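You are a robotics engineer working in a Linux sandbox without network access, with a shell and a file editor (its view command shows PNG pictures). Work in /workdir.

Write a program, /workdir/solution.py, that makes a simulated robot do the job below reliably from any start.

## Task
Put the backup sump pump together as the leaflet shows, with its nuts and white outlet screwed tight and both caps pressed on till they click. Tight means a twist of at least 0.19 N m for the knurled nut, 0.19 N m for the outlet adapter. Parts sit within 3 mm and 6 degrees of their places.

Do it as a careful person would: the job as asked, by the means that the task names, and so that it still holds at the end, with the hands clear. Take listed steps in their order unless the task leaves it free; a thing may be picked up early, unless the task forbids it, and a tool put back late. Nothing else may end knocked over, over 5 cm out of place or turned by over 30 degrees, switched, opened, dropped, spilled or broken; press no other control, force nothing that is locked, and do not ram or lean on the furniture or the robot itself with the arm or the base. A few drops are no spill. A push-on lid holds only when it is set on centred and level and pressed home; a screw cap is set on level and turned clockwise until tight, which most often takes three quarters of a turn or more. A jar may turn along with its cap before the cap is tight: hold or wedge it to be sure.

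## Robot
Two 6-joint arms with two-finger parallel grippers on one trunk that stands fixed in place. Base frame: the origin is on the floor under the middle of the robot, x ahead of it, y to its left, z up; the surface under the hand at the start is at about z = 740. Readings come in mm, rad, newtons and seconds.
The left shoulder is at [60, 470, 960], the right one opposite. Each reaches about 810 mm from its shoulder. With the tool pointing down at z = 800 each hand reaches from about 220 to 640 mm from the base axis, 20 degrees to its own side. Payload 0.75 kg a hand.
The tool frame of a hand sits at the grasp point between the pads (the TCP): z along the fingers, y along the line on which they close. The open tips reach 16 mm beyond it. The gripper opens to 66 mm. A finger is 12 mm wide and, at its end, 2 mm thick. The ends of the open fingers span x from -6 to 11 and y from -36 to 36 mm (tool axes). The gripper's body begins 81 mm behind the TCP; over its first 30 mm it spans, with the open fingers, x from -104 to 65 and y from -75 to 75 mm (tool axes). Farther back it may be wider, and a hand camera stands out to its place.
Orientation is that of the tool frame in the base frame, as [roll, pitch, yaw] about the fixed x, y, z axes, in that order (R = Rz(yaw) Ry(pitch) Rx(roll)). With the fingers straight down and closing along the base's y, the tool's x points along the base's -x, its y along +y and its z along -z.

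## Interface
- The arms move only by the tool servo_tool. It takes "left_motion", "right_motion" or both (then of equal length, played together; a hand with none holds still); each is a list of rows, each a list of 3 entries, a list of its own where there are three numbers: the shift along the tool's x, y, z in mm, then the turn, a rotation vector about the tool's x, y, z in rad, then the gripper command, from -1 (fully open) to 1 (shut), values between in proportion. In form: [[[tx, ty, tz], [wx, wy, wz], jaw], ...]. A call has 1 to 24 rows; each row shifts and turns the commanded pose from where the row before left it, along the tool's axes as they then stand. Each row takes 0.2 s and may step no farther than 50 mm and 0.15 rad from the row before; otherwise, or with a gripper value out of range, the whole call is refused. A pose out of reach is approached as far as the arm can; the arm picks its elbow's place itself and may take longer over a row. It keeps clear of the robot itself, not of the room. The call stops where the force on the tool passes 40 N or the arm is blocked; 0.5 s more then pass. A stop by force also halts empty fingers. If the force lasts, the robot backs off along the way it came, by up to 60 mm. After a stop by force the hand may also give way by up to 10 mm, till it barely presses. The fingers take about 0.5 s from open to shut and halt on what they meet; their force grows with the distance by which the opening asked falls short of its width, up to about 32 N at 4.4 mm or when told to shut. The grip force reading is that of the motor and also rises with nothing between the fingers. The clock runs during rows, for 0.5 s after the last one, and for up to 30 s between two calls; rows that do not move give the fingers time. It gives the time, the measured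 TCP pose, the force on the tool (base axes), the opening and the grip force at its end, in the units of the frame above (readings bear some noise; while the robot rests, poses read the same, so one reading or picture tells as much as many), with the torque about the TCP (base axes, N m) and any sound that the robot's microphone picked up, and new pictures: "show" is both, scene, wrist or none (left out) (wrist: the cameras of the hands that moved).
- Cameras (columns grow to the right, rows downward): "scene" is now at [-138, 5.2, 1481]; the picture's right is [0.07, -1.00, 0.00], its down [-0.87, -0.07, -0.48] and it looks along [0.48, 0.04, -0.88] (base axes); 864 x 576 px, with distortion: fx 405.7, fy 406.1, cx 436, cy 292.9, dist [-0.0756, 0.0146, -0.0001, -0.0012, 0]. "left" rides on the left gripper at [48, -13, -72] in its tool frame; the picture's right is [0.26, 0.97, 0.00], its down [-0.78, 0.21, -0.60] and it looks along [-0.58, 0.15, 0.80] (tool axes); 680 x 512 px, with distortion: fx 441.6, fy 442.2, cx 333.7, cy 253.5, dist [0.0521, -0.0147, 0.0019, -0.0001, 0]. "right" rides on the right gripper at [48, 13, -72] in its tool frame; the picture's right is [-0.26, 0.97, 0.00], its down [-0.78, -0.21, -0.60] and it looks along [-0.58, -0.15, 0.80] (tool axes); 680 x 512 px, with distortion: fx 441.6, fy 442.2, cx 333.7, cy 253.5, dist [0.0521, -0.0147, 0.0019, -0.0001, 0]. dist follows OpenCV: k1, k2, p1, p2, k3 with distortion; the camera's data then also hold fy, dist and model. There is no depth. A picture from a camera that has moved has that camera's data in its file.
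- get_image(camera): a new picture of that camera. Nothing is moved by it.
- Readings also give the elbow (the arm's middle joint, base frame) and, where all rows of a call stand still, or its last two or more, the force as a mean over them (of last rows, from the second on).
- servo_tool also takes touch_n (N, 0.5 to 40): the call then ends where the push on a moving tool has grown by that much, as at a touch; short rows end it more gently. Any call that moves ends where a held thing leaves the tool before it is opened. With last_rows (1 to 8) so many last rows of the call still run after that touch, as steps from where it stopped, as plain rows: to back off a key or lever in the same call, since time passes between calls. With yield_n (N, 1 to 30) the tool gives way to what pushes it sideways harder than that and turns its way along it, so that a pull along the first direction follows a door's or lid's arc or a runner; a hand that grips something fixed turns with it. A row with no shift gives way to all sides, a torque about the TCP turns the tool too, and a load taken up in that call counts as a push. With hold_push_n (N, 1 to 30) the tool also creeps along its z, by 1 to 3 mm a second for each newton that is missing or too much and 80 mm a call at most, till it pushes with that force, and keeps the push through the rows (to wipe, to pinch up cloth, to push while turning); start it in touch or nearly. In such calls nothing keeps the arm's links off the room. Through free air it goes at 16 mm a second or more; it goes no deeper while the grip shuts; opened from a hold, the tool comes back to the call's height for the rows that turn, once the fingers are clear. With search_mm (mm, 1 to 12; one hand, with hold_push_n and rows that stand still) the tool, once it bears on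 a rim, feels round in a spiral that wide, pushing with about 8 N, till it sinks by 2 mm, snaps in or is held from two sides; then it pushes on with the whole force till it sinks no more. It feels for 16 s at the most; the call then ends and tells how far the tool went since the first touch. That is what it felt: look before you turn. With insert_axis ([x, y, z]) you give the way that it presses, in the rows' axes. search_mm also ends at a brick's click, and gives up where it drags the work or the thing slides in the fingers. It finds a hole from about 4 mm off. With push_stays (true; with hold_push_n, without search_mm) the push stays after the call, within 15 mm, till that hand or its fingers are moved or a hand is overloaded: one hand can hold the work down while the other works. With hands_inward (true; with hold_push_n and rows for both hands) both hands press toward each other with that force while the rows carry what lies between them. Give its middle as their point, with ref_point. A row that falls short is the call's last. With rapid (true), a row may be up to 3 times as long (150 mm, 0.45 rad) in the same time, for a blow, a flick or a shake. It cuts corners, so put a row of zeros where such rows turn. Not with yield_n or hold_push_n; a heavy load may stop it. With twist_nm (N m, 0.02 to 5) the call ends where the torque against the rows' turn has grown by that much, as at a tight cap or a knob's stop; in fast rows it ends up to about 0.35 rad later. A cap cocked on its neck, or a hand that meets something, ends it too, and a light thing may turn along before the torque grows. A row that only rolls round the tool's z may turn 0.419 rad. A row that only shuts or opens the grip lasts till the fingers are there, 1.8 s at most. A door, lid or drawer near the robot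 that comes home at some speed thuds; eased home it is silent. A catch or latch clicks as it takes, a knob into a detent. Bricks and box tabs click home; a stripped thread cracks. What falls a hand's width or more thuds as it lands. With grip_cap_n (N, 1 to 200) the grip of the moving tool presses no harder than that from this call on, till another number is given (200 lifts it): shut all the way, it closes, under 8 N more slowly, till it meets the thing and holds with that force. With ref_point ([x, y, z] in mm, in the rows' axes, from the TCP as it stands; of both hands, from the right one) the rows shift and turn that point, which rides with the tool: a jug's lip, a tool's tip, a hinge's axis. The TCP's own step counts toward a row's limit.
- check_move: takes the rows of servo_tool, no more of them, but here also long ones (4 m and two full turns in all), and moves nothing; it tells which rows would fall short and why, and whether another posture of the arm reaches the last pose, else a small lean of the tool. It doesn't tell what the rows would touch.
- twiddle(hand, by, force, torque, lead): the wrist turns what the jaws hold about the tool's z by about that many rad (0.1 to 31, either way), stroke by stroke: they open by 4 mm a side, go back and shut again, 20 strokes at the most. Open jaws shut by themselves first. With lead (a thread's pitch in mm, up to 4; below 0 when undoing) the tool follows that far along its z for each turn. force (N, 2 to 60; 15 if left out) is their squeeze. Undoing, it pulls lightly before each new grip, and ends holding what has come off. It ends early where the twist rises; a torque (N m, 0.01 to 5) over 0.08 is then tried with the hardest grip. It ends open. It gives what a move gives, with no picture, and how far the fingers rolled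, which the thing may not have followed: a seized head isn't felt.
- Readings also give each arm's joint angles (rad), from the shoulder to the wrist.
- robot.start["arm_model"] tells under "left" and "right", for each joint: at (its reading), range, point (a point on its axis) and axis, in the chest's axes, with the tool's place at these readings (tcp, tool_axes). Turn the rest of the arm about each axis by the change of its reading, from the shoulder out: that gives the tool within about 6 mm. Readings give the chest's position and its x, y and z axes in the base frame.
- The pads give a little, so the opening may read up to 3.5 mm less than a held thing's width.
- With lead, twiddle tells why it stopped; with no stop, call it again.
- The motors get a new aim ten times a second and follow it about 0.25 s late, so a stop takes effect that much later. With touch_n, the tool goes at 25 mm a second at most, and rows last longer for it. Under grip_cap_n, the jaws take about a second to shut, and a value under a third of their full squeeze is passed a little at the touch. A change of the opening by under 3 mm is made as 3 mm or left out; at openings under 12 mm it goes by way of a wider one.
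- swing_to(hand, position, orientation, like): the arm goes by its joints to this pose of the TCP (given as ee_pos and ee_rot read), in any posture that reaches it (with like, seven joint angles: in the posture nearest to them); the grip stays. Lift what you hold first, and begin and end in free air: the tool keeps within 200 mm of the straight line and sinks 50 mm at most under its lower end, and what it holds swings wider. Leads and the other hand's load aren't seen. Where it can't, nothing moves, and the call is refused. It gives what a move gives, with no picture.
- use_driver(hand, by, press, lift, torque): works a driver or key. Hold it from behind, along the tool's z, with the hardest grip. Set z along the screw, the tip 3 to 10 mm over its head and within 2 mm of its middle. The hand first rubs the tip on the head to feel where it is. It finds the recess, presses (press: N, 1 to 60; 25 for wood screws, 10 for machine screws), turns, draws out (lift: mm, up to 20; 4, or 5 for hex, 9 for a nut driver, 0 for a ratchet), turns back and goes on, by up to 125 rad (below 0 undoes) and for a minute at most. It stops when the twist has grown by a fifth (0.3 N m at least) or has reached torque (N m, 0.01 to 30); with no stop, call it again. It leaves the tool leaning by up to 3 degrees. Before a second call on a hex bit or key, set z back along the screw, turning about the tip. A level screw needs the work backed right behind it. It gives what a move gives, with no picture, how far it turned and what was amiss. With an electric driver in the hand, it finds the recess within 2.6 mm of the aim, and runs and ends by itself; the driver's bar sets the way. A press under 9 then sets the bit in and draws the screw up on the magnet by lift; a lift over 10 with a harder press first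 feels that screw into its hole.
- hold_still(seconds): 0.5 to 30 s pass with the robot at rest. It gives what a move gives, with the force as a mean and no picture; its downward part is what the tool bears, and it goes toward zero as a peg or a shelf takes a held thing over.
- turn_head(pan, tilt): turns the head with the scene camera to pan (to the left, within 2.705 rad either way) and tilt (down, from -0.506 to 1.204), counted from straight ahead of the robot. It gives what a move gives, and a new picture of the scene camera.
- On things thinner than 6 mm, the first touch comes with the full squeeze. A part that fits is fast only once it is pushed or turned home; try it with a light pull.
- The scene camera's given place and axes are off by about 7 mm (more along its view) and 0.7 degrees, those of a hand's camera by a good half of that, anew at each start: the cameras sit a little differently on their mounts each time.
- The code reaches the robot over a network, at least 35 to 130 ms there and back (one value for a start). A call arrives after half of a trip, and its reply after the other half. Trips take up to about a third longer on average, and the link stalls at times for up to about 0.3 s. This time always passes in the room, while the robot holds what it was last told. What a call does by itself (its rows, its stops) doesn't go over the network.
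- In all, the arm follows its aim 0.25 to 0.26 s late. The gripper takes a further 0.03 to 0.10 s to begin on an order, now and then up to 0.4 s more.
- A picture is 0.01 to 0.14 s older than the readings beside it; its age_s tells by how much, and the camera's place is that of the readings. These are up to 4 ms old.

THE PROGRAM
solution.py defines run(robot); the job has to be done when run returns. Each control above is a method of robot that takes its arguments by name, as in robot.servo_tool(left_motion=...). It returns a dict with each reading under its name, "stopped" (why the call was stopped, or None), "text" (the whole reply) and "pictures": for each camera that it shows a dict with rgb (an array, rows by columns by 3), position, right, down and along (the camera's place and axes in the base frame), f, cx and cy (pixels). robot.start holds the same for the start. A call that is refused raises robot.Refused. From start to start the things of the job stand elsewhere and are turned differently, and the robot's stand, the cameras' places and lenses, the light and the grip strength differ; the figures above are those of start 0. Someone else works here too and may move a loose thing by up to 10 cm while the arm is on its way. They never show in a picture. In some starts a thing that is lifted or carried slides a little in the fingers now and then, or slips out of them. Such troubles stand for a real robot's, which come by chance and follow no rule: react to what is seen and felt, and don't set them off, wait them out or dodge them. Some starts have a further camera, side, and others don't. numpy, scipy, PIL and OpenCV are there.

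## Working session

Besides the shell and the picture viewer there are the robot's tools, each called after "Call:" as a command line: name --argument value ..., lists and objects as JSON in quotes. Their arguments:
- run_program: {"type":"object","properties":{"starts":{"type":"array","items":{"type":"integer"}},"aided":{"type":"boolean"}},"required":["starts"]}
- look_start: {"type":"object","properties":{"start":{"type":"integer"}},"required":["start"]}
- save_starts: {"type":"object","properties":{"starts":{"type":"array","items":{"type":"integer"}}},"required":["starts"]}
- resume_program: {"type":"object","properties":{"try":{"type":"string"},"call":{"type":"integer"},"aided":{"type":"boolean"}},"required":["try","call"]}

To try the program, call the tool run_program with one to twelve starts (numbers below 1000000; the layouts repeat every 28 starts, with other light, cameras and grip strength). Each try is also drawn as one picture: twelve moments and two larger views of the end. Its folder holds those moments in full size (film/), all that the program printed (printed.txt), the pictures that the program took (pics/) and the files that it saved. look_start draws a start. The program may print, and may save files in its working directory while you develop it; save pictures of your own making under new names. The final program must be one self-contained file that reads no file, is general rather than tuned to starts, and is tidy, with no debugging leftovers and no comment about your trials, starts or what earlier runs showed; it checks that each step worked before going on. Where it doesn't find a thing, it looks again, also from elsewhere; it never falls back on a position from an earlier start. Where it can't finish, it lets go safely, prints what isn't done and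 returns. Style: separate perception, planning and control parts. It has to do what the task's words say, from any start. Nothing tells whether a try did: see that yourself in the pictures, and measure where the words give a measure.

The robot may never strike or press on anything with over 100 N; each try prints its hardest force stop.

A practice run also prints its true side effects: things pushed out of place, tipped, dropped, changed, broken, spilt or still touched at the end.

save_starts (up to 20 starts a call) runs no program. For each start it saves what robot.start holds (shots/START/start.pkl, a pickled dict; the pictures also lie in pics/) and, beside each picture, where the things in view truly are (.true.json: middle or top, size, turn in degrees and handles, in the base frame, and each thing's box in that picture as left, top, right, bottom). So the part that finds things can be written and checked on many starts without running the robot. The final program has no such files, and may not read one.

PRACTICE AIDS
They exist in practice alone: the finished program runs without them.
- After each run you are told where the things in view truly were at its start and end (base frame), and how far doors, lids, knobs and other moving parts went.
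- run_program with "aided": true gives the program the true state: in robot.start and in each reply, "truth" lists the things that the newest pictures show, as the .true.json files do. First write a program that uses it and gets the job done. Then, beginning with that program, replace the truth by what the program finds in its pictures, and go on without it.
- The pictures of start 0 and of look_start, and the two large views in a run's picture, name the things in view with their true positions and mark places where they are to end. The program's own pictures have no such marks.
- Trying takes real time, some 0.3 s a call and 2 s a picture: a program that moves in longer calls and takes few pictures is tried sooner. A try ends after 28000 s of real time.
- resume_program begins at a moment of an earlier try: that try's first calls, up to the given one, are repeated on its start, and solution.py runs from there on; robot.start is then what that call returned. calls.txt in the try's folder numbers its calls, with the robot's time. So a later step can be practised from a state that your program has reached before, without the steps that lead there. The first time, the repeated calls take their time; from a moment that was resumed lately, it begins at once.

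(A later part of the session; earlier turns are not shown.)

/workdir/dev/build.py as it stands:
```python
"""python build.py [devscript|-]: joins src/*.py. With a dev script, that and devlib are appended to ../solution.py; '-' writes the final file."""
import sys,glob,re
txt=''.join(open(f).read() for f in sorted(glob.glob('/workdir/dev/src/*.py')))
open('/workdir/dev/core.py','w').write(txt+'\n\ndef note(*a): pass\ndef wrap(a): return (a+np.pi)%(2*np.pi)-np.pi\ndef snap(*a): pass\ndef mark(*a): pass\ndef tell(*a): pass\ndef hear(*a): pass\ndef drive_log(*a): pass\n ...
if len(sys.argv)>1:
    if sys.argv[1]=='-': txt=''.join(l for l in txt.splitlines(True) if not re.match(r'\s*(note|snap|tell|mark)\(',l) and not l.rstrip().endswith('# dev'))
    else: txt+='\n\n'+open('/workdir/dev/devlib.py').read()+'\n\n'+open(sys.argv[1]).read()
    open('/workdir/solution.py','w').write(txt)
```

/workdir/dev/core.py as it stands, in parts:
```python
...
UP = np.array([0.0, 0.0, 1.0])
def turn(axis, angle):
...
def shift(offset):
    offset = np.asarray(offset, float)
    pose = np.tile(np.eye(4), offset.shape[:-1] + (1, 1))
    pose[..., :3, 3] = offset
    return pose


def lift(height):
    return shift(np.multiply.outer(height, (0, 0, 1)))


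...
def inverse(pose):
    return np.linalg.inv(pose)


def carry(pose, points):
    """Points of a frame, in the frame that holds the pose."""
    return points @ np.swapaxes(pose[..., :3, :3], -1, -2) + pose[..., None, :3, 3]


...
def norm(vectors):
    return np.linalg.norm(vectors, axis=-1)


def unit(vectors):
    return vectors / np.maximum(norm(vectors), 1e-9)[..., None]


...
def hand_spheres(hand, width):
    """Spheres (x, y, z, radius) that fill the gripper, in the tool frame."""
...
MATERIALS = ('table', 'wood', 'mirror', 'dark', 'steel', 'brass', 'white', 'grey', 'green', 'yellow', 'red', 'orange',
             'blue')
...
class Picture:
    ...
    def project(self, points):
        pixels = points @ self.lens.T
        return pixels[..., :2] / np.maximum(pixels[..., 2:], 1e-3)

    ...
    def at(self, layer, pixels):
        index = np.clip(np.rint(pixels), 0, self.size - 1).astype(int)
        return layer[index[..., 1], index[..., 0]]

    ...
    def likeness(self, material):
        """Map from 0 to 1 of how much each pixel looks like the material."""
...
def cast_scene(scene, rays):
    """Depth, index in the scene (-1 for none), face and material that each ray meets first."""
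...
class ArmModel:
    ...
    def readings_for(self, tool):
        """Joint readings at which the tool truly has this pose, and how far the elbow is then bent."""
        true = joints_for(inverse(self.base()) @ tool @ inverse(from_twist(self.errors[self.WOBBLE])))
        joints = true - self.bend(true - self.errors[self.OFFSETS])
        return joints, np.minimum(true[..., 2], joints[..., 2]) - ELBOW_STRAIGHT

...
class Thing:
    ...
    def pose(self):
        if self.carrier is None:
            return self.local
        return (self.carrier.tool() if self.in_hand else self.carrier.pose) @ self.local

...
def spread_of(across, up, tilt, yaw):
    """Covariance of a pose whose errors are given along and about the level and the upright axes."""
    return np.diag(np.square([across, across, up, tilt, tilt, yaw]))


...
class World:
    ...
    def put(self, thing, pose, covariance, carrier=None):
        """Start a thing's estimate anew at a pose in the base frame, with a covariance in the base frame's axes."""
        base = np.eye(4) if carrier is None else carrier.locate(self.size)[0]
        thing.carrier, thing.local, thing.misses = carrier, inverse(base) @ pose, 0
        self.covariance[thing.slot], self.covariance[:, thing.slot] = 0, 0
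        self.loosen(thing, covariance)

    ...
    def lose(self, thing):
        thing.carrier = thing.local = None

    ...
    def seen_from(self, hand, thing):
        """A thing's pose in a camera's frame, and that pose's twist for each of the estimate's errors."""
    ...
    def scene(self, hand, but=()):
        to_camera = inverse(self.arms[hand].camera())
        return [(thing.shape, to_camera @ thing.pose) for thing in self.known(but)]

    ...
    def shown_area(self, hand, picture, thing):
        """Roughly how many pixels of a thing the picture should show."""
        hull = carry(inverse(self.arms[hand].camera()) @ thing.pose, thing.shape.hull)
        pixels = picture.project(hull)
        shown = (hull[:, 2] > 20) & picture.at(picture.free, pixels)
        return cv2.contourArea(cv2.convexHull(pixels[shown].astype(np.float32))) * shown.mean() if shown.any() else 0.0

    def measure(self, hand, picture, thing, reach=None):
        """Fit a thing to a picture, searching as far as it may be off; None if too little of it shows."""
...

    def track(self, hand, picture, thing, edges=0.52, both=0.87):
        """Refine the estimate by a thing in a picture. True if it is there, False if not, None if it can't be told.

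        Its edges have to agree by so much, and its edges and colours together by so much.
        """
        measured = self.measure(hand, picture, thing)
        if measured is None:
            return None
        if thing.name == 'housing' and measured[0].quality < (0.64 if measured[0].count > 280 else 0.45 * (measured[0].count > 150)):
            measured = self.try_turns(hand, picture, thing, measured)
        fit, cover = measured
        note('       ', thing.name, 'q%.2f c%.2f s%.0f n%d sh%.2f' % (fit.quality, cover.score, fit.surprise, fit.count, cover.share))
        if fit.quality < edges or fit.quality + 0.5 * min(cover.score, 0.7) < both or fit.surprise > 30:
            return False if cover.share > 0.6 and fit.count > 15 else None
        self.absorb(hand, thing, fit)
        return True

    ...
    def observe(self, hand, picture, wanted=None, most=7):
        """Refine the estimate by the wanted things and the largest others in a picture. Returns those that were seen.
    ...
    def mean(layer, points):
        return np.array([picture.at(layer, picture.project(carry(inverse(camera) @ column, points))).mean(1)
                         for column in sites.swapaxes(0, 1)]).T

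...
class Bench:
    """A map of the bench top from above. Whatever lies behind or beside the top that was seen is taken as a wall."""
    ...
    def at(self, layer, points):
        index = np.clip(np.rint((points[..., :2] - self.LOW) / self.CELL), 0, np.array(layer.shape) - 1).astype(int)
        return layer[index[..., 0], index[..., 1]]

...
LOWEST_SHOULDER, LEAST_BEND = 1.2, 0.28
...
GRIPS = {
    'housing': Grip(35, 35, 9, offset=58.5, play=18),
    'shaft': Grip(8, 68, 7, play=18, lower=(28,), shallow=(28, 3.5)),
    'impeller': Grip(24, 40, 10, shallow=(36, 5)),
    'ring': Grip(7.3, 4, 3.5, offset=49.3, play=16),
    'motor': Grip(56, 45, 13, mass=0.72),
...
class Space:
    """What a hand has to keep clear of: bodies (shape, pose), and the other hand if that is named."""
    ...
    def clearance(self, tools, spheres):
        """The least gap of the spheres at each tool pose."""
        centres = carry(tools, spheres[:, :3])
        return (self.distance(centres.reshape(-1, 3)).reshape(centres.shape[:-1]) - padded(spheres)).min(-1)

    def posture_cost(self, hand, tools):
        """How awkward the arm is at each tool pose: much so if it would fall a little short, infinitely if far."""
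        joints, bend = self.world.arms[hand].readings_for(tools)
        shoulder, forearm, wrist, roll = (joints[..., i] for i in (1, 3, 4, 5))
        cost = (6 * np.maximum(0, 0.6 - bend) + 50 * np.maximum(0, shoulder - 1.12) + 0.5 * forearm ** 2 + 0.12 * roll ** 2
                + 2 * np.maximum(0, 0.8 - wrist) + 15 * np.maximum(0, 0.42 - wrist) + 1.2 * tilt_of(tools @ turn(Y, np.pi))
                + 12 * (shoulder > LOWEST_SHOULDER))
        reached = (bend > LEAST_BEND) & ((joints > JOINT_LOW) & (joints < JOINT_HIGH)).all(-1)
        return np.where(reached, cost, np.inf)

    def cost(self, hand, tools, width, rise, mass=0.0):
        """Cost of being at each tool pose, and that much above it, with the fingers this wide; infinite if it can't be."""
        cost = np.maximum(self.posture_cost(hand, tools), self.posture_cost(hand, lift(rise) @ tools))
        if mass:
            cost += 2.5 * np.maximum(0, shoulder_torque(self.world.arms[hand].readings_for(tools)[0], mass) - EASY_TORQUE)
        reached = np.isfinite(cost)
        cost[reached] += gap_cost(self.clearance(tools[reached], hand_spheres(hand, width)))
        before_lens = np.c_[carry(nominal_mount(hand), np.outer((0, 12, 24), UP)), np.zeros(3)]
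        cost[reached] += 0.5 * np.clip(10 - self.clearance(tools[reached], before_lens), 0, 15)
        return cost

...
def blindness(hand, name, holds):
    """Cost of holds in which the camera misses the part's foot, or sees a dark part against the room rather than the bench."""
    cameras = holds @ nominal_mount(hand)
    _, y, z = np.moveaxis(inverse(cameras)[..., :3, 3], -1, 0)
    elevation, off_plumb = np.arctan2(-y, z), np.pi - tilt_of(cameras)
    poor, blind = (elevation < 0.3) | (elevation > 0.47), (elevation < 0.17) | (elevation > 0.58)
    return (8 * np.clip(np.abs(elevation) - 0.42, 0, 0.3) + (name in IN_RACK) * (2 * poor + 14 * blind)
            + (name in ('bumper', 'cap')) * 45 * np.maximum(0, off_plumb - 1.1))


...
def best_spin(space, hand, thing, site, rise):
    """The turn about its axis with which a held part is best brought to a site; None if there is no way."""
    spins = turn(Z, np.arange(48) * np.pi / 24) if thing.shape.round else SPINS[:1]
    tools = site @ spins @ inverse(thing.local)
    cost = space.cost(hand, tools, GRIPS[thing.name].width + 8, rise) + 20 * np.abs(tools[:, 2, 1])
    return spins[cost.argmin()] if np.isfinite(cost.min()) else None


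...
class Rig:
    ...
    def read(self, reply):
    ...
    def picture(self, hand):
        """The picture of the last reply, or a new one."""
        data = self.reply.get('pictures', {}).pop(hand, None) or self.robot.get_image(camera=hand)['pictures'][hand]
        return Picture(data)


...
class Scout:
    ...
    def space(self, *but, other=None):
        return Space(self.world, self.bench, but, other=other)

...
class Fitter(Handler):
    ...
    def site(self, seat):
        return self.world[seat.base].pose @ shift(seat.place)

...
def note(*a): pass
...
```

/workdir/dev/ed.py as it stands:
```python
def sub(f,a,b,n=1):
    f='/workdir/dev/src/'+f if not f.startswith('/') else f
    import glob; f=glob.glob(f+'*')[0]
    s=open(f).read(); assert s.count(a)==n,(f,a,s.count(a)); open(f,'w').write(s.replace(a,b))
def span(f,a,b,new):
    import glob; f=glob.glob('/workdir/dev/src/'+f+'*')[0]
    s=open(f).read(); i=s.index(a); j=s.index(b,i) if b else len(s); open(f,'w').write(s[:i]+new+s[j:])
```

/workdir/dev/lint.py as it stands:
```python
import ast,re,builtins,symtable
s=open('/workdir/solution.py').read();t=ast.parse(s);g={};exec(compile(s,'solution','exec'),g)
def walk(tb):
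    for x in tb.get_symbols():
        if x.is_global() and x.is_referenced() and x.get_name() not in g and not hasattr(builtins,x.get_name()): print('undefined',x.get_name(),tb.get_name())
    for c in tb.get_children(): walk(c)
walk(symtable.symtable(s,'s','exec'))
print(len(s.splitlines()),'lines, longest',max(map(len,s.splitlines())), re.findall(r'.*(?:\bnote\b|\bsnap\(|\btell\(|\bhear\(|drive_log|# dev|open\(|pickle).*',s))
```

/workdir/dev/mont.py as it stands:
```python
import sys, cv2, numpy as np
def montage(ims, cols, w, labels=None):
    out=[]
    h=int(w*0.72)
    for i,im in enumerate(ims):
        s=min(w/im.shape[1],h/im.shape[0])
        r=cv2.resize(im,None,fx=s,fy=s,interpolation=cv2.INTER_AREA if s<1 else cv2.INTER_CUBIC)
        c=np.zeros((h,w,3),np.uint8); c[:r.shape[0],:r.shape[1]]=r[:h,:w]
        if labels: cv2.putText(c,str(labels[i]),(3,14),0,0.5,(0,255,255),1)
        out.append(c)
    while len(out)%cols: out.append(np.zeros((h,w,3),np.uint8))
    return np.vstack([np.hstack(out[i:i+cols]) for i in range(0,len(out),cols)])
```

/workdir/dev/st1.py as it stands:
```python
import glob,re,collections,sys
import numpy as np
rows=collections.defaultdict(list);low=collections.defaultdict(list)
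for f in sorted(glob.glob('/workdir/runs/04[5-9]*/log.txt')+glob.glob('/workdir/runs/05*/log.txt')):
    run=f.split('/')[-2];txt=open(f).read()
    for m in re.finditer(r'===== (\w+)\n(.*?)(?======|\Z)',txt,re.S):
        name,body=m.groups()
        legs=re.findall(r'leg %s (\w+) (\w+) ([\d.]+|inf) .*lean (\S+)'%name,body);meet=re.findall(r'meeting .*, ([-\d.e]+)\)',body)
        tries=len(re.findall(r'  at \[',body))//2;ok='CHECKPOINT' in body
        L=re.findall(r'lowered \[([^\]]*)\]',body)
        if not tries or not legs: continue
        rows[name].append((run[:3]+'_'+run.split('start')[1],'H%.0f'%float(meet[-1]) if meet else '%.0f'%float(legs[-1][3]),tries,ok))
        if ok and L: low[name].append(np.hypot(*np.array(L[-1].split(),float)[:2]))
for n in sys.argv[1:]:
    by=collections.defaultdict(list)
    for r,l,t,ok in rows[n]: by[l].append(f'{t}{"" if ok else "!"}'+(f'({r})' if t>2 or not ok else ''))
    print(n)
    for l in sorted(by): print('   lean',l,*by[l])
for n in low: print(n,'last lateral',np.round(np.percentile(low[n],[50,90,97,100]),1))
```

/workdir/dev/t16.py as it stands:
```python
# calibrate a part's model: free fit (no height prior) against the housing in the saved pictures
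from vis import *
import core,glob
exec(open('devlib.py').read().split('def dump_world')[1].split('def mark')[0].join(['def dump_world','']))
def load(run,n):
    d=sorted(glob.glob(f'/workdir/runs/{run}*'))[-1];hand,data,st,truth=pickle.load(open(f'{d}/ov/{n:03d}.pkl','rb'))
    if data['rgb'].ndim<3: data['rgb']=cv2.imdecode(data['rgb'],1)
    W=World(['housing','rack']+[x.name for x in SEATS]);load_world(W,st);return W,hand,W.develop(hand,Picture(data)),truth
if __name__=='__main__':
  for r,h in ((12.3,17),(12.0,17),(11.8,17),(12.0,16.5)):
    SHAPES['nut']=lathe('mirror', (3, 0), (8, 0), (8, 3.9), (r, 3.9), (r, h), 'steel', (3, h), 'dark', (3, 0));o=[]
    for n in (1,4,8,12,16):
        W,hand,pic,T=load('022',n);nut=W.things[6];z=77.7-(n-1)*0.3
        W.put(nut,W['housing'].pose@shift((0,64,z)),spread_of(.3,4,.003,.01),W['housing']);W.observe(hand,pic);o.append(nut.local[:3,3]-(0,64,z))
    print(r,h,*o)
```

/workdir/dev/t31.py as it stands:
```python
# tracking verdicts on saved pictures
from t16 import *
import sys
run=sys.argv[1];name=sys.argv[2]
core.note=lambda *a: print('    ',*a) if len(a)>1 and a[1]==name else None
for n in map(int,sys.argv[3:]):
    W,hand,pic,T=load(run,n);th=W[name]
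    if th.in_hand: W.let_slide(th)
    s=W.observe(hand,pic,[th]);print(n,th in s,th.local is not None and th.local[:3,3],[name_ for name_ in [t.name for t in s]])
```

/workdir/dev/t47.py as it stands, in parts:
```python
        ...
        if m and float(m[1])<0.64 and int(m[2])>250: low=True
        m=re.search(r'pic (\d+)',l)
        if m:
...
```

```bash
cd /workdir/dev; python st1.py nut adapter motor | grep -v lateral; python t31.py 055_start50 adapter 199 201 203 204 205 229 232; python t31.py 055_start39 bumper 230 231 232 233 234 236 237 238;  python t31.py 055_start30 bumper 224 225 226 227; python - <<'EOF'
import cv2
from mont import montage
L=[('055_start50',n) for n in (201,205,229)]+[('055_start39',n) for n in (230,232,233,234,237)]+[('055_start30',224)]
cv2.imwrite('/workdir/view/a.png',montage([cv2.imread(f'/workdir/runs/{r}/ov/{n:03d}.jpg') for r,n in L],3,560))
EOF
```

```text
nut
   lean 0 1 1 1 1 1 1 1 1 1 1 1 1 1 1 1 1 1 2 1 1 1 1 1 2 1 4(048_19) 1 1 1 1 1 1 1 1 1 1 1 2 1 1 1 1 1 1 1 1 1 1 1 1
   lean 10 1 2 1 1 1 1 1 1 1 1 1 1 1 2 1
   lean 15 1 1!(049_55)
   lean 19 1 1 1 1 1 1 6(055_30)
   lean 27 1 1 1 1 3(049_49) 1
   lean 30 1 1 1 1 1 1
   lean 34 1 1 1 1!(047_0) 1 1 1 1 1 1 1 1 2
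   lean 41 1 1 1 1 1 1
   lean 45 1
   lean 48 1 2 1 4(049_52)
   lean 54 2
adapter
   lean 0 1 1 1 1 1 1 1 1 1 1
   lean 10 1 1 1 1 1 1 1 1
   lean 19 1 1 1 1 1
   lean 27 1 1 1 1 1
   lean 30 2
   lean 34 3(046_22) 1 1 1
   lean 41 3!(048_11) 1 8!(055_50)
motor
   lean 0 1 1 1
   lean 10 1 1 1 1 1
   lean 15 1 1
   lean 19 1 1 1 1 1 1 1 1 1
   lean 27 1 2 1 1 1 1 4(048_16) 1 1 1 1
   lean 30 1 1 1 1 1 1 1 1 1
   lean 45 4(046_10) 1 1 2
             adapter q0.64 c0.38 s0 n410 sh0.84
199 False [27.36  0.09 35.38] ['motor', 'housing']
             adapter q0.68 c0.37 s0 n412 sh0.84
201 False [27.32  0.13 35.45] ['motor', 'nut', 'housing']
             adapter q0.71 c0.25 s1 n411 sh0.84
203 False [28.5   0.45 34.18] ['motor', 'nut', 'housing']
             adapter q0.65 c0.23 s3 n409 sh0.82
204 False [29.06  0.5  33.54] ['motor', 'housing', 'nut']
             adapter q0.64 c0.22 s0 n413 sh0.81
205 False [29.19  0.48 33.37] ['nut', 'motor', 'housing']
             adapter q0.50 c0.14 s1 n284 sh0.81
229 False [32.16  0.19 29.69] ['motor', 'housing', 'cap']
             adapter q0.27 c0.18 s3 n363 sh0.80
232 False [32.16  0.2  29.7 ] ['cap']
             bumper q0.53 c0.53 s14 n53 sh1.00
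230 False [-0.  0. 22.] ['housing', 'rod']
             bumper q0.53 c0.52 s7 n17 sh1.00
231 False [-0.  0. 22.] ['motor', 'housing', 'nut', 'rod', 'adapter']
             bumper q0.27 c0.54 s0 n17 sh1.00
232 False [-0.31  0.09 14.82] ['housing', 'motor', 'nut', 'rod', 'cap']
             bumper q0.40 c0.71 s2 n42 sh1.00
233 False [-0.31  0.09 14.85] ['nut', 'rod', 'housing']
             bumper q0.42 c0.26 s9 n69 sh1.00
234 False [-3.36 -3.93 16.67] ['housing', 'nut', 'motor', 'rack', 'rod']
             bumper q0.22 c0.45 s1 n34 sh1.00
236 False [ 4.31 -8.19 18.97] ['motor', 'housing', 'nut', 'cap', 'rod']
             bumper q0.76 c0.63 s8 n67 sh1.00
237 True [  4.7  -10.88  24.33] ['housing', 'nut', 'rod', 'bumper', 'motor']
             bumper q0.50 c0.55 s0 n80 sh1.00
238 False [  4.68 -10.85  24.31] ['nut', 'rod', 'motor', 'housing']
             bumper q0.52 c0.28 s7 n53 sh1.00
224 False [ 0.  0. 22.] ['motor', 'housing', 'rod']
             bumper q0.66 c0.31 s6 n14 sh1.00
225 False [ 0.  0. 22.] ['motor', 'nut', 'housing', 'rod']
             bumper q1.00 c0.91 s0 n21 sh1.00
226 True [ 0.11  0.21 20.73] ['motor', 'bumper', 'housing', 'nut', 'rod', 'cap']
             bumper q0.85 c0.87 s0 n39 sh1.00
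227 True [-0.19 -0.03 20.9 ] ['motor', 'nut', 'bumper', 'housing', 'rod']
```

View /workdir/view/a.png

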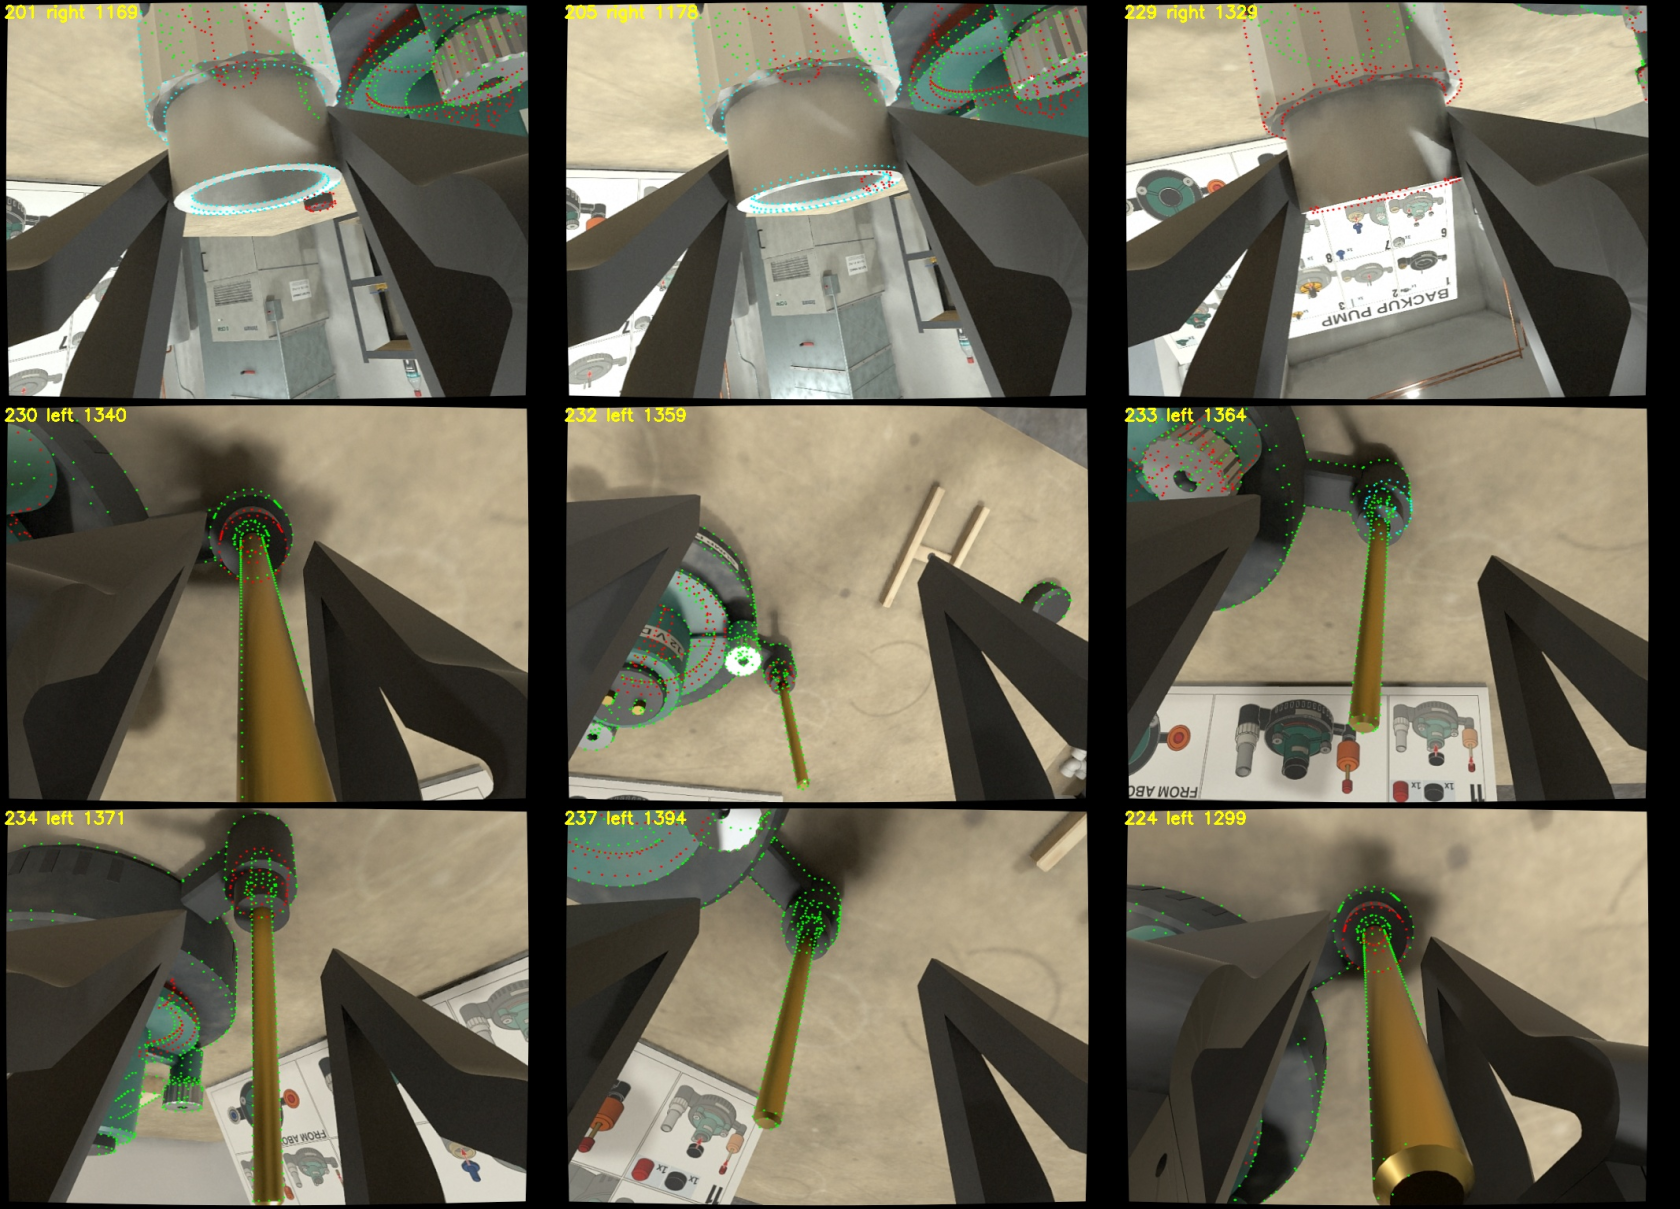

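```bash
cd /workdir/dev; W=150 ./lg 055_start30 | grep -v '? ' | awk '/===== nut/{p=1} /===== tighten/{p=0} p' | grep -E '=====|leg|in hand| at \[|lowered|TRUE kn|SETB|REGA|rests' | head -70; cat > t32.py <<'EOF'
from t16 import *
W,hand,pic,T=load('055_start40',50);th=W['shaft'];W.observe(hand,pic,[th])
b=Bench();sp=Space(W,b);site=W['housing'].pose@shift((0,0,6))
tools=site@turn(Z,np.arange(48)*np.pi/24)@inverse(th.local)
for r in (0,43):
    j,bend=W.arms[hand].readings_for(lift(r)@tools);k=bend.argmax();print(r,bend.max(),j[k],sp.posture_cost(hand,lift(r)@tools).min())
print(sp.clearance(tools,hand_spheres(hand,16))[bend>0.15],bend[bend>0.15])
EOF
python t32.py
```

```text
 375.2 [real 351] ===== nut
 375.2 leg nut left goal 0.15 goal [ 0. inf] lean 0.0
 390.6   in hand [ 0.5  0.2  0.3 -0.1 -1.4 -0.3]
 398.9   at [ 0.1  0.2 25.1] tilt 0.05 [0. 0.]
 400.4   at [ 0.9  0.8 17.9] tilt 0.26 [0. 0.]
 402.9   lowered [0.  0.4 5.1] tilt 0.97 [0.6, -0.4, 4.9]
 402.9    TRUE knurled nut in housing [ 0.4 64.4 78. ] foot [818.0, 835.0] tilt 0 yaw -83.0
 405.7   rests [-0.  0.  6.] tilt 0.18
 405.7    TRUE knurled nut in housing [ 0.4 64.4 78. ] foot [818.0, 835.0] tilt 0 yaw -83.0
 434.6    TRUE knurled nut in housing [ 0.4 64.4 77. ] foot [817.0, 834.0] tilt 0 yaw -160.0
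 453.0    TRUE knurled nut in housing [ 0.4 64.4 75. ] foot [815.0, 832.0] tilt 0 yaw 121.0
 471.0    TRUE knurled nut in housing [ 0.4 64.4 74. ] foot [814.0, 831.0] tilt 0 yaw 43.0
 488.7    TRUE knurled nut in housing [ 0.4 64.4 73. ] foot [813.0, 830.0] tilt 0 yaw -35.0
 515.8    TRUE knurled nut in housing [ 0.4 64.4 72. ] foot [812.0, 829.0] tilt 0 yaw -90.0
 518.5 leg nut left goal 1.17 goal [ 0. inf] lean 19.0
 518.5 leg nut left goal 2.69 goal [ 0. inf] lean 30.0
 518.5 [real 540] ===== nut
 518.5 leg nut left goal 1.17 goal [ 0. inf] lean 19.0
 533.2   in hand [ 0.8  0.1 -1.1  0.2  1.8 -0. ]
 545.5   at [-0.1  1.5 28.1] tilt 0.59 [0. 0.]
 547.2   at [ 0.3  1.  17.3] tilt 0.27 [0. 0.]
 549.9   lowered [ 0.6  0.5 10.8] tilt 2.1 [-3.8, 2.2, 13.7]
 549.9    TRUE knurled nut in housing [ 0.4 64.4 72. ] foot [812.0, 829.0] tilt 0 yaw -90.0
 549.9    TRUE knurled nut in housing [-54.7 -30.9  82.7] foot [822.0, 840.0] tilt 1 yaw 174.0
 551.6   REGAINED nut
 551.6   at [ 0.2  1.4 25. ] tilt 0.86 [0. 0.]
 553.5   at [ 0.5  0.1 16.1] tilt 0.04 [0. 0.]
 555.6   lowered [ 1.4  0.8 10.6] tilt 4.44 [-2.5, 1.2, 12.0]
 555.6    TRUE knurled nut in housing [ 0.4 64.4 72. ] foot [812.0, 829.0] tilt 0 yaw -90.0
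 555.6    TRUE knurled nut in housing [-53.7 -30.9  82.7] foot [821.0, 841.0] tilt 7 yaw 177.0
 557.4   at [ 1.9  0.3 26.4] tilt 0.51 [2. 0.]
 559.2   at [ 2.5  0.8 17. ] tilt 0.41 [2. 0.]
 562.7   REGAINED nut
 562.7   lowered [2.6 0.5 9.4] tilt 10.82 [-1.8, 1.3, 11.6]
 562.7    TRUE knurled nut in housing [ 0.4 64.4 72. ] foot [812.0, 829.0] tilt 0 yaw -90.0
 562.7    TRUE knurled nut in housing [-52.7 -31.   82.7] foot [819.0, 842.0] tilt 14 yaw -179.0
 564.8   at [-2.6  1.9 26.8] tilt 1.46 [-2.  0.]
 566.6   at [-1.6  0.8 16.5] tilt 0.65 [-2.  0.]
 570.2   lowered [-0.2  2.6 11.7] tilt 0.61 [-5.4, 4.2, 15.7]
 570.2    TRUE knurled nut in housing [ 0.4 64.4 72. ] foot [812.0, 829.0] tilt 0 yaw -90.0
 570.2    TRUE knurled nut in housing [-56.6 -28.8  84.7] foot [824.0, 842.0] tilt 2 yaw -177.0
 572.0   at [-1.7 -0.3 24. ] tilt 0.57 [-1.   1.7]
 573.8   at [-0.5  2.  15.9] tilt 0.14 [-1.   1.7]
 575.8   lowered [ 1.2  3.7 11.8] tilt 1.26 [-4.5, 3.5, 15.1]
 575.8    TRUE knurled nut in housing [ 0.4 64.4 72. ] foot [812.0, 829.0] tilt 0 yaw -90.0
 575.8    TRUE knurled nut in housing [-55.5 -27.8  84.7] foot [824.0, 842.0] tilt 2 yaw -177.0
 577.6   at [ 0.9 -2.  25.6] tilt 0.13 [ 1.  -1.7]
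 579.3   at [ 1.  -0.9 17. ] tilt 0.23 [ 1.  -1.7]
 582.0   lowered [0.6 0.  5.9] tilt 0.65 [0.1, 1.0, 6.5]
 582.0    TRUE knurled nut in housing [ 0.4 64.4 72. ] foot [812.0, 829.0] tilt 0 yaw -90.0
 582.0    TRUE knurled nut in housing [-54.8 -31.9  78. ] foot [818.0, 835.0] tilt 0 yaw -175.0
 584.9   rests [-0.  0.  6.] tilt 0.07
 584.9    TRUE knurled nut in housing [ 0.4 64.4 72. ] foot [812.0, 829.0] tilt 0 yaw -90.0
 584.9    TRUE knurled nut in housing [-54.8 -31.9  78. ] foot [818.0, 835.0] tilt 0 yaw -175.0
 616.3    TRUE knurled nut in housing [ 0.4 64.4 72. ] foot [812.0, 829.0] tilt 0 yaw -90.0
 616.3    TRUE knurled nut in housing [-54.8 -31.9  77. ] foot [817.0, 834.0] tilt 0 yaw 105.0
 634.4    TRUE knurled nut in housing [ 0.4 64.4 72. ] foot [812.0, 829.0] tilt 0 yaw -90.0
 634.4    TRUE knurled nut in housing [-54.8 -31.9  75. ] foot [815.0, 832.0] tilt 0 yaw 24.0
 651.9    TRUE knurled nut in housing [ 0.4 64.4 72. ] foot [812.0, 829.0] tilt 0 yaw -90.0
 651.9    TRUE knurled nut in housing [-54.8 -31.9  74. ] foot [814.0, 831.0] tilt 0 yaw -57.0
 670.2    TRUE knurled nut in housing [ 0.4 64.4 72. ] foot [812.0, 829.0] tilt 0 yaw -90.0
 670.2    TRUE knurled nut in housing [-54.8 -31.9  73. ] foot [813.0, 830.0] tilt 0 yaw -139.0
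 700.5    TRUE knurled nut in housing [ 0.4 64.4 72. ] foot [812.0, 829.0] tilt 0 yaw -90.0
 700.5    TRUE knurled nut in housing [-54.8 -31.9  72. ] foot [812.0, 829.0] tilt 0 yaw -172.0
 703.1 [real 793] ===== nut
 703.1 leg nut left goal 2.7 goal [0.  0.8] lean 30.0
 719.5   in hand [ 0.8  0.3 -0.2 -0.1  1.8  0.1]
 741.5   at [ 1.  -0.7 25.9] tilt 0.44 [0. 0.]
 743.0   at [ 0.7 -0.7 15.1] tilt 0.37 [0. 0.]
 747.4   lowered [-0.1  0.7  4. ] tilt 0.09 [-1.5, 2.4, 1.6]
0 0.35325695421297965 [ 0.94  1.15  0.55 -0.03  0.89  0.12] 3.574179793688775
43 0.271995328042387 [ 0.94  1.12  0.47 -0.03  1.    0.12] inf
[21.69 23.61 26.42 23.67] [0.18 0.22 0.27 0.26]
```

```bash
cd /workdir/dev; cat > /tmp/e3.py <<'EOF'
from ed import *
sub('50','def posture_cost(self, hand, tools):','def posture_cost(self, hand, tools, least_bend=LEAST_BEND):')
sub('50','reached = (bend > LEAST_BEND) &','reached = (bend > least_bend) &')
sub('50','def cost(self, hand, tools, width, rise, mass=0.0):','def cost(self, hand, tools, width, rise, mass=0.0, least_bend=LEAST_BEND):')
sub('50','cost = np.maximum(self.posture_cost(hand, tools), self.posture_cost(hand, lift(rise) @ tools))','cost = np.maximum(self.posture_cost(hand, tools, least_bend), self.posture_cost(hand, lift(rise) @ tools, least_bend))')
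sub('50','''    """The turn about its axis with which a held part is best brought to a site; None if there is no way."""''',
'''    """The turn about its axis with which a held part is best brought to a site; None if there is no way.

    The arm may stretch a little more than was planned, since no part sits in the fingers quite as planned.
    """''')
sub('50','cost = space.cost(hand, tools, GRIPS[thing.name].width + 8, rise) + 20','cost = space.cost(hand, tools, GRIPS[thing.name].width + 8, rise, least_bend=0.7 * LEAST_BEND) + 20')
sub('50','''(name in ('bumper', 'cap')) * 45''','''(name in ('adapter', 'bumper', 'cap')) * 45''')
sub('50','''or sees a dark part against the room rather than the bench."""''','''or looks so level that a dark or white part hardly shows."""''')
sub('40','''    def track(self, hand, picture, thing, edges=0.52, both=0.87):''','''    def hides_rod(self, hand, picture, bumper):
        """The dark bumper hardly shows on its dark socket, but it hides a stretch of the brass rod. None if it can't be told."""
        pose = self.seen_from(hand, bumper)[0]
        front = 4 * unit(inverse(pose)[:3, 3] * (1, 1, 0))
        placed = carry(pose, front + np.outer(np.r_[np.linspace(2, 9, 8), np.linspace(19, 33, 8)], UP))
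        pixels, depths = picture.project(placed), cast_scene(self.scene(hand, [bumper, bumper.carrier]), unit(placed))[0]
        behind, above = picture.at(picture.likeness(MATERIALS.index('brass')), pixels).reshape(2, -1).mean(1)
        note('       ', 'bumper', 'behind %.2f above %.2f length %.1f' % (behind, above, norm(pixels[0] - pixels[7])), picture.at(picture.free, pixels).all(), (depths > norm(placed)).all())
        if (picture.at(picture.free, pixels) & (depths > norm(placed))).all() and above > 0.3 and norm(pixels[0] - pixels[7]) > 3:
            return bool(behind < 0.5 * above)
        return None

    def track(self, hand, picture, thing, edges=0.52, both=0.87):''')
sub('40','''        measured = self.measure(hand, picture, thing)
        if measured is None:
''','''        if thing.name == 'bumper' and thing.carrier is self['rod']:
            return self.hides_rod(hand, picture, thing)
        measured = self.measure(hand, picture, thing)
        if measured is None:
''')
EOF
PYTHONPATH=. python /tmp/e3.py && python build.py; cat > t33.py <<'EOF'
# bumper on the rod: verdicts at the seat, from the rod's insertion on
from t16 import *
import sys,re
out=[]
core.note=lambda *a: out.append(a[2:]) if len(a)>1 and a[1]=='bumper' and 'behind' in a[2] else None
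for run in sys.argv[1:]:
    d=glob.glob(f'/workdir/runs/{run}')[0];txt=open(d+'/log.txt').read()
    try: part=txt[txt.index('===== bumper'):txt.index('===== cap')]
    except ValueError: part=txt[txt.index('===== bumper'):] if '===== bumper' in txt else ''
    for n in map(int,re.findall(r' pic (\d+)',part)):
        W,hand,pic,T=load(run,n);b,rod=W['bumper'],W['rod']
        if not rod.known or rod.carrier is not W['housing'] or W.shown_area(hand,pic,rod)<50: continue
        was='hand' if b.in_hand else 'rod' if b.carrier is rod else 'bench'
        if was=='hand' and norm(b.place-rod.place)<70: continue
        W.lose(b);W.observe(hand,pic,[rod]);W.put(b,rod.pose@lift(22),spread_of(.5,2,.02,.02),rod)
        out.clear();v=W.track(hand,pic,b)
        if v is not None or was=='rod' and not b.fixed: print(run,n,was,'FIXED' if b.fixed else '',v,*out[0],'   <<<<' if v is not None and v!=(was=='rod') else '',flush=True)
EOF
export OMP_NUM_THREADS=1; (python t33.py 055_start39 055_start30 055_start1011 055_start1016 054_start1016 > /tmp/a1.txt 2>&1 & python t33.py 055_start40 055_start43 055_start47 055_start50 049_start55 049_start52 049_start49 049_start46 > /tmp/a2.txt 2>&1; wait); cat /tmp/a1.txt /tmp/a2.txt
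```

```text
055_start39 230 rod  True behind 0.13 above 0.71 length 5.0 True True 
055_start39 231 rod  True behind 0.01 above 0.82 length 6.8 True True 
055_start39 232 rod  True behind 0.01 above 0.77 length 6.3 True True 
055_start39 233 rod  True behind 0.01 above 0.83 length 9.0 True True 
055_start39 234 rod  True behind 0.02 above 0.75 length 16.0 True True 
055_start39 235 rod  True behind 0.01 above 0.83 length 6.7 True True 
055_start39 236 rod  True behind 0.01 above 0.77 length 6.2 True True 
055_start39 237 rod  True behind 0.02 above 0.60 length 8.4 True True 
055_start39 238 rod  None behind 0.08 above 0.67 length 2.2 True True 
055_start39 239 rod  True behind 0.02 above 0.80 length 4.8 True True 
055_start39 240 rod  True behind 0.01 above 0.89 length 9.3 True True 
055_start39 247 rod  True behind 0.02 above 0.74 length 5.7 True True 
055_start30 224 rod  True behind 0.14 above 0.75 length 3.8 True True 
055_start30 225 rod  True behind 0.01 above 0.79 length 6.6 True True 
055_start30 226 rod  True behind 0.02 above 0.78 length 6.1 True True 
055_start30 227 rod  True behind 0.01 above 0.86 length 7.9 True True 
055_start1011 202 rod  True behind 0.03 above 0.88 length 5.4 True True 
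055_start1011 214 rod FIXED True behind 0.01 above 0.85 length 3.2 True True 
055_start1011 215 rod FIXED True behind 0.01 above 0.84 length 3.4 True True 
055_start1016 213 rod  True behind 0.03 above 0.91 length 20.4 True True 
055_start1016 225 rod FIXED True behind 0.20 above 0.79 length 3.0 True True 
055_start1016 226 rod FIXED True behind 0.17 above 0.74 length 3.1 True True 
055_start1016 227 rod FIXED True behind 0.12 above 0.77 length 3.3 True True 
055_start1016 228 rod FIXED True behind 0.14 above 0.75 length 3.1 True True 
055_start1016 229 rod FIXED True behind 0.16 above 0.72 length 3.2 True True 
055_start1016 230 rod FIXED True behind 0.02 above 0.78 length 3.3 True True 
055_start1016 231 rod FIXED True behind 0.21 above 0.84 length 3.2 True True 
055_start1016 232 rod FIXED True behind 0.11 above 0.81 length 3.4 True True 
055_start1016 233 rod FIXED True behind 0.07 above 0.82 length 3.4 True True 
055_start1016 234 rod FIXED True behind 0.21 above 0.84 length 3.4 True True 
055_start1016 235 rod FIXED True behind 0.18 above 0.83 length 3.7 True True 
054_start1016 272 rod  False behind 0.74 above 0.93 length 30.0 True True    <<<<
054_start1016 273 rod  False behind 0.46 above 0.80 length 6.4 True True    <<<<
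054_start1016 274 rod  False behind 0.75 above 0.84 length 7.8 True True    <<<<
054_start1016 286 rod FIXED False behind 0.77 above 0.81 length 3.0 True True    <<<<
054_start1016 287 rod FIXED False behind 0.77 above 0.78 length 3.3 True True    <<<<
055_start40 250 rod  True behind 0.01 above 0.69 length 21.4 True True 
055_start43 251 rod  True behind 0.04 above 0.47 length 21.9 True True 
055_start47 219 rod  True behind 0.04 above 0.75 length 21.9 True True 
055_start47 236 rod FIXED True behind 0.01 above 0.55 length 3.2 True True 
055_start47 239 rod FIXED True behind 0.15 above 0.71 length 3.0 True True 
055_start47 240 rod FIXED True behind 0.16 above 0.72 length 3.2 True True 
055_start47 241 rod FIXED True behind 0.15 above 0.75 length 3.8 True True 
055_start50 293 rod  True behind 0.06 above 0.60 length 20.1 True True 
049_start55 233 rod  True behind 0.02 above 0.65 length 5.1 True True 
049_start52 214 rod  True behind 0.03 above 0.68 length 22.4 True True 
049_start49 230 hand  False behind 0.64 above 0.76 length 8.4 True True 
049_start49 233 hand  False behind 0.65 above 0.81 length 8.4 True True 
049_start49 240 rod  True behind 0.11 above 0.59 length 27.1 True True 
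049_start46 227 rod  True behind 0.11 above 0.79 length 5.6 True True 
049_start46 228 rod  True behind 0.01 above 0.71 length 3.6 True True 
049_start46 229 rod  True behind 0.01 above 0.82 length 7.0 True True 
049_start46 230 bench  True behind 0.02 above 0.75 length 8.3 True True    <<<<
049_start46 242 rod FIXED True behind 0.06 above 0.76 length 3.1 True True 
049_start46 243 rod FIXED True behind 0.03 above 0.61 length 3.4 True True 
```

```bash
cd /workdir/dev && python build.py - && python lint.py; cp ../solution.py final_c.py; wc ../solution.py; ls /workdir
```

```text
undefined hand top
undefined side top
undefined x top
undefined y top
undefined radius top
undefined name top
2875 lines, longest 140 []
  2875  17893 149996 ../solution.py
dev
pics
runs
shots
solution.py
start0
view
```

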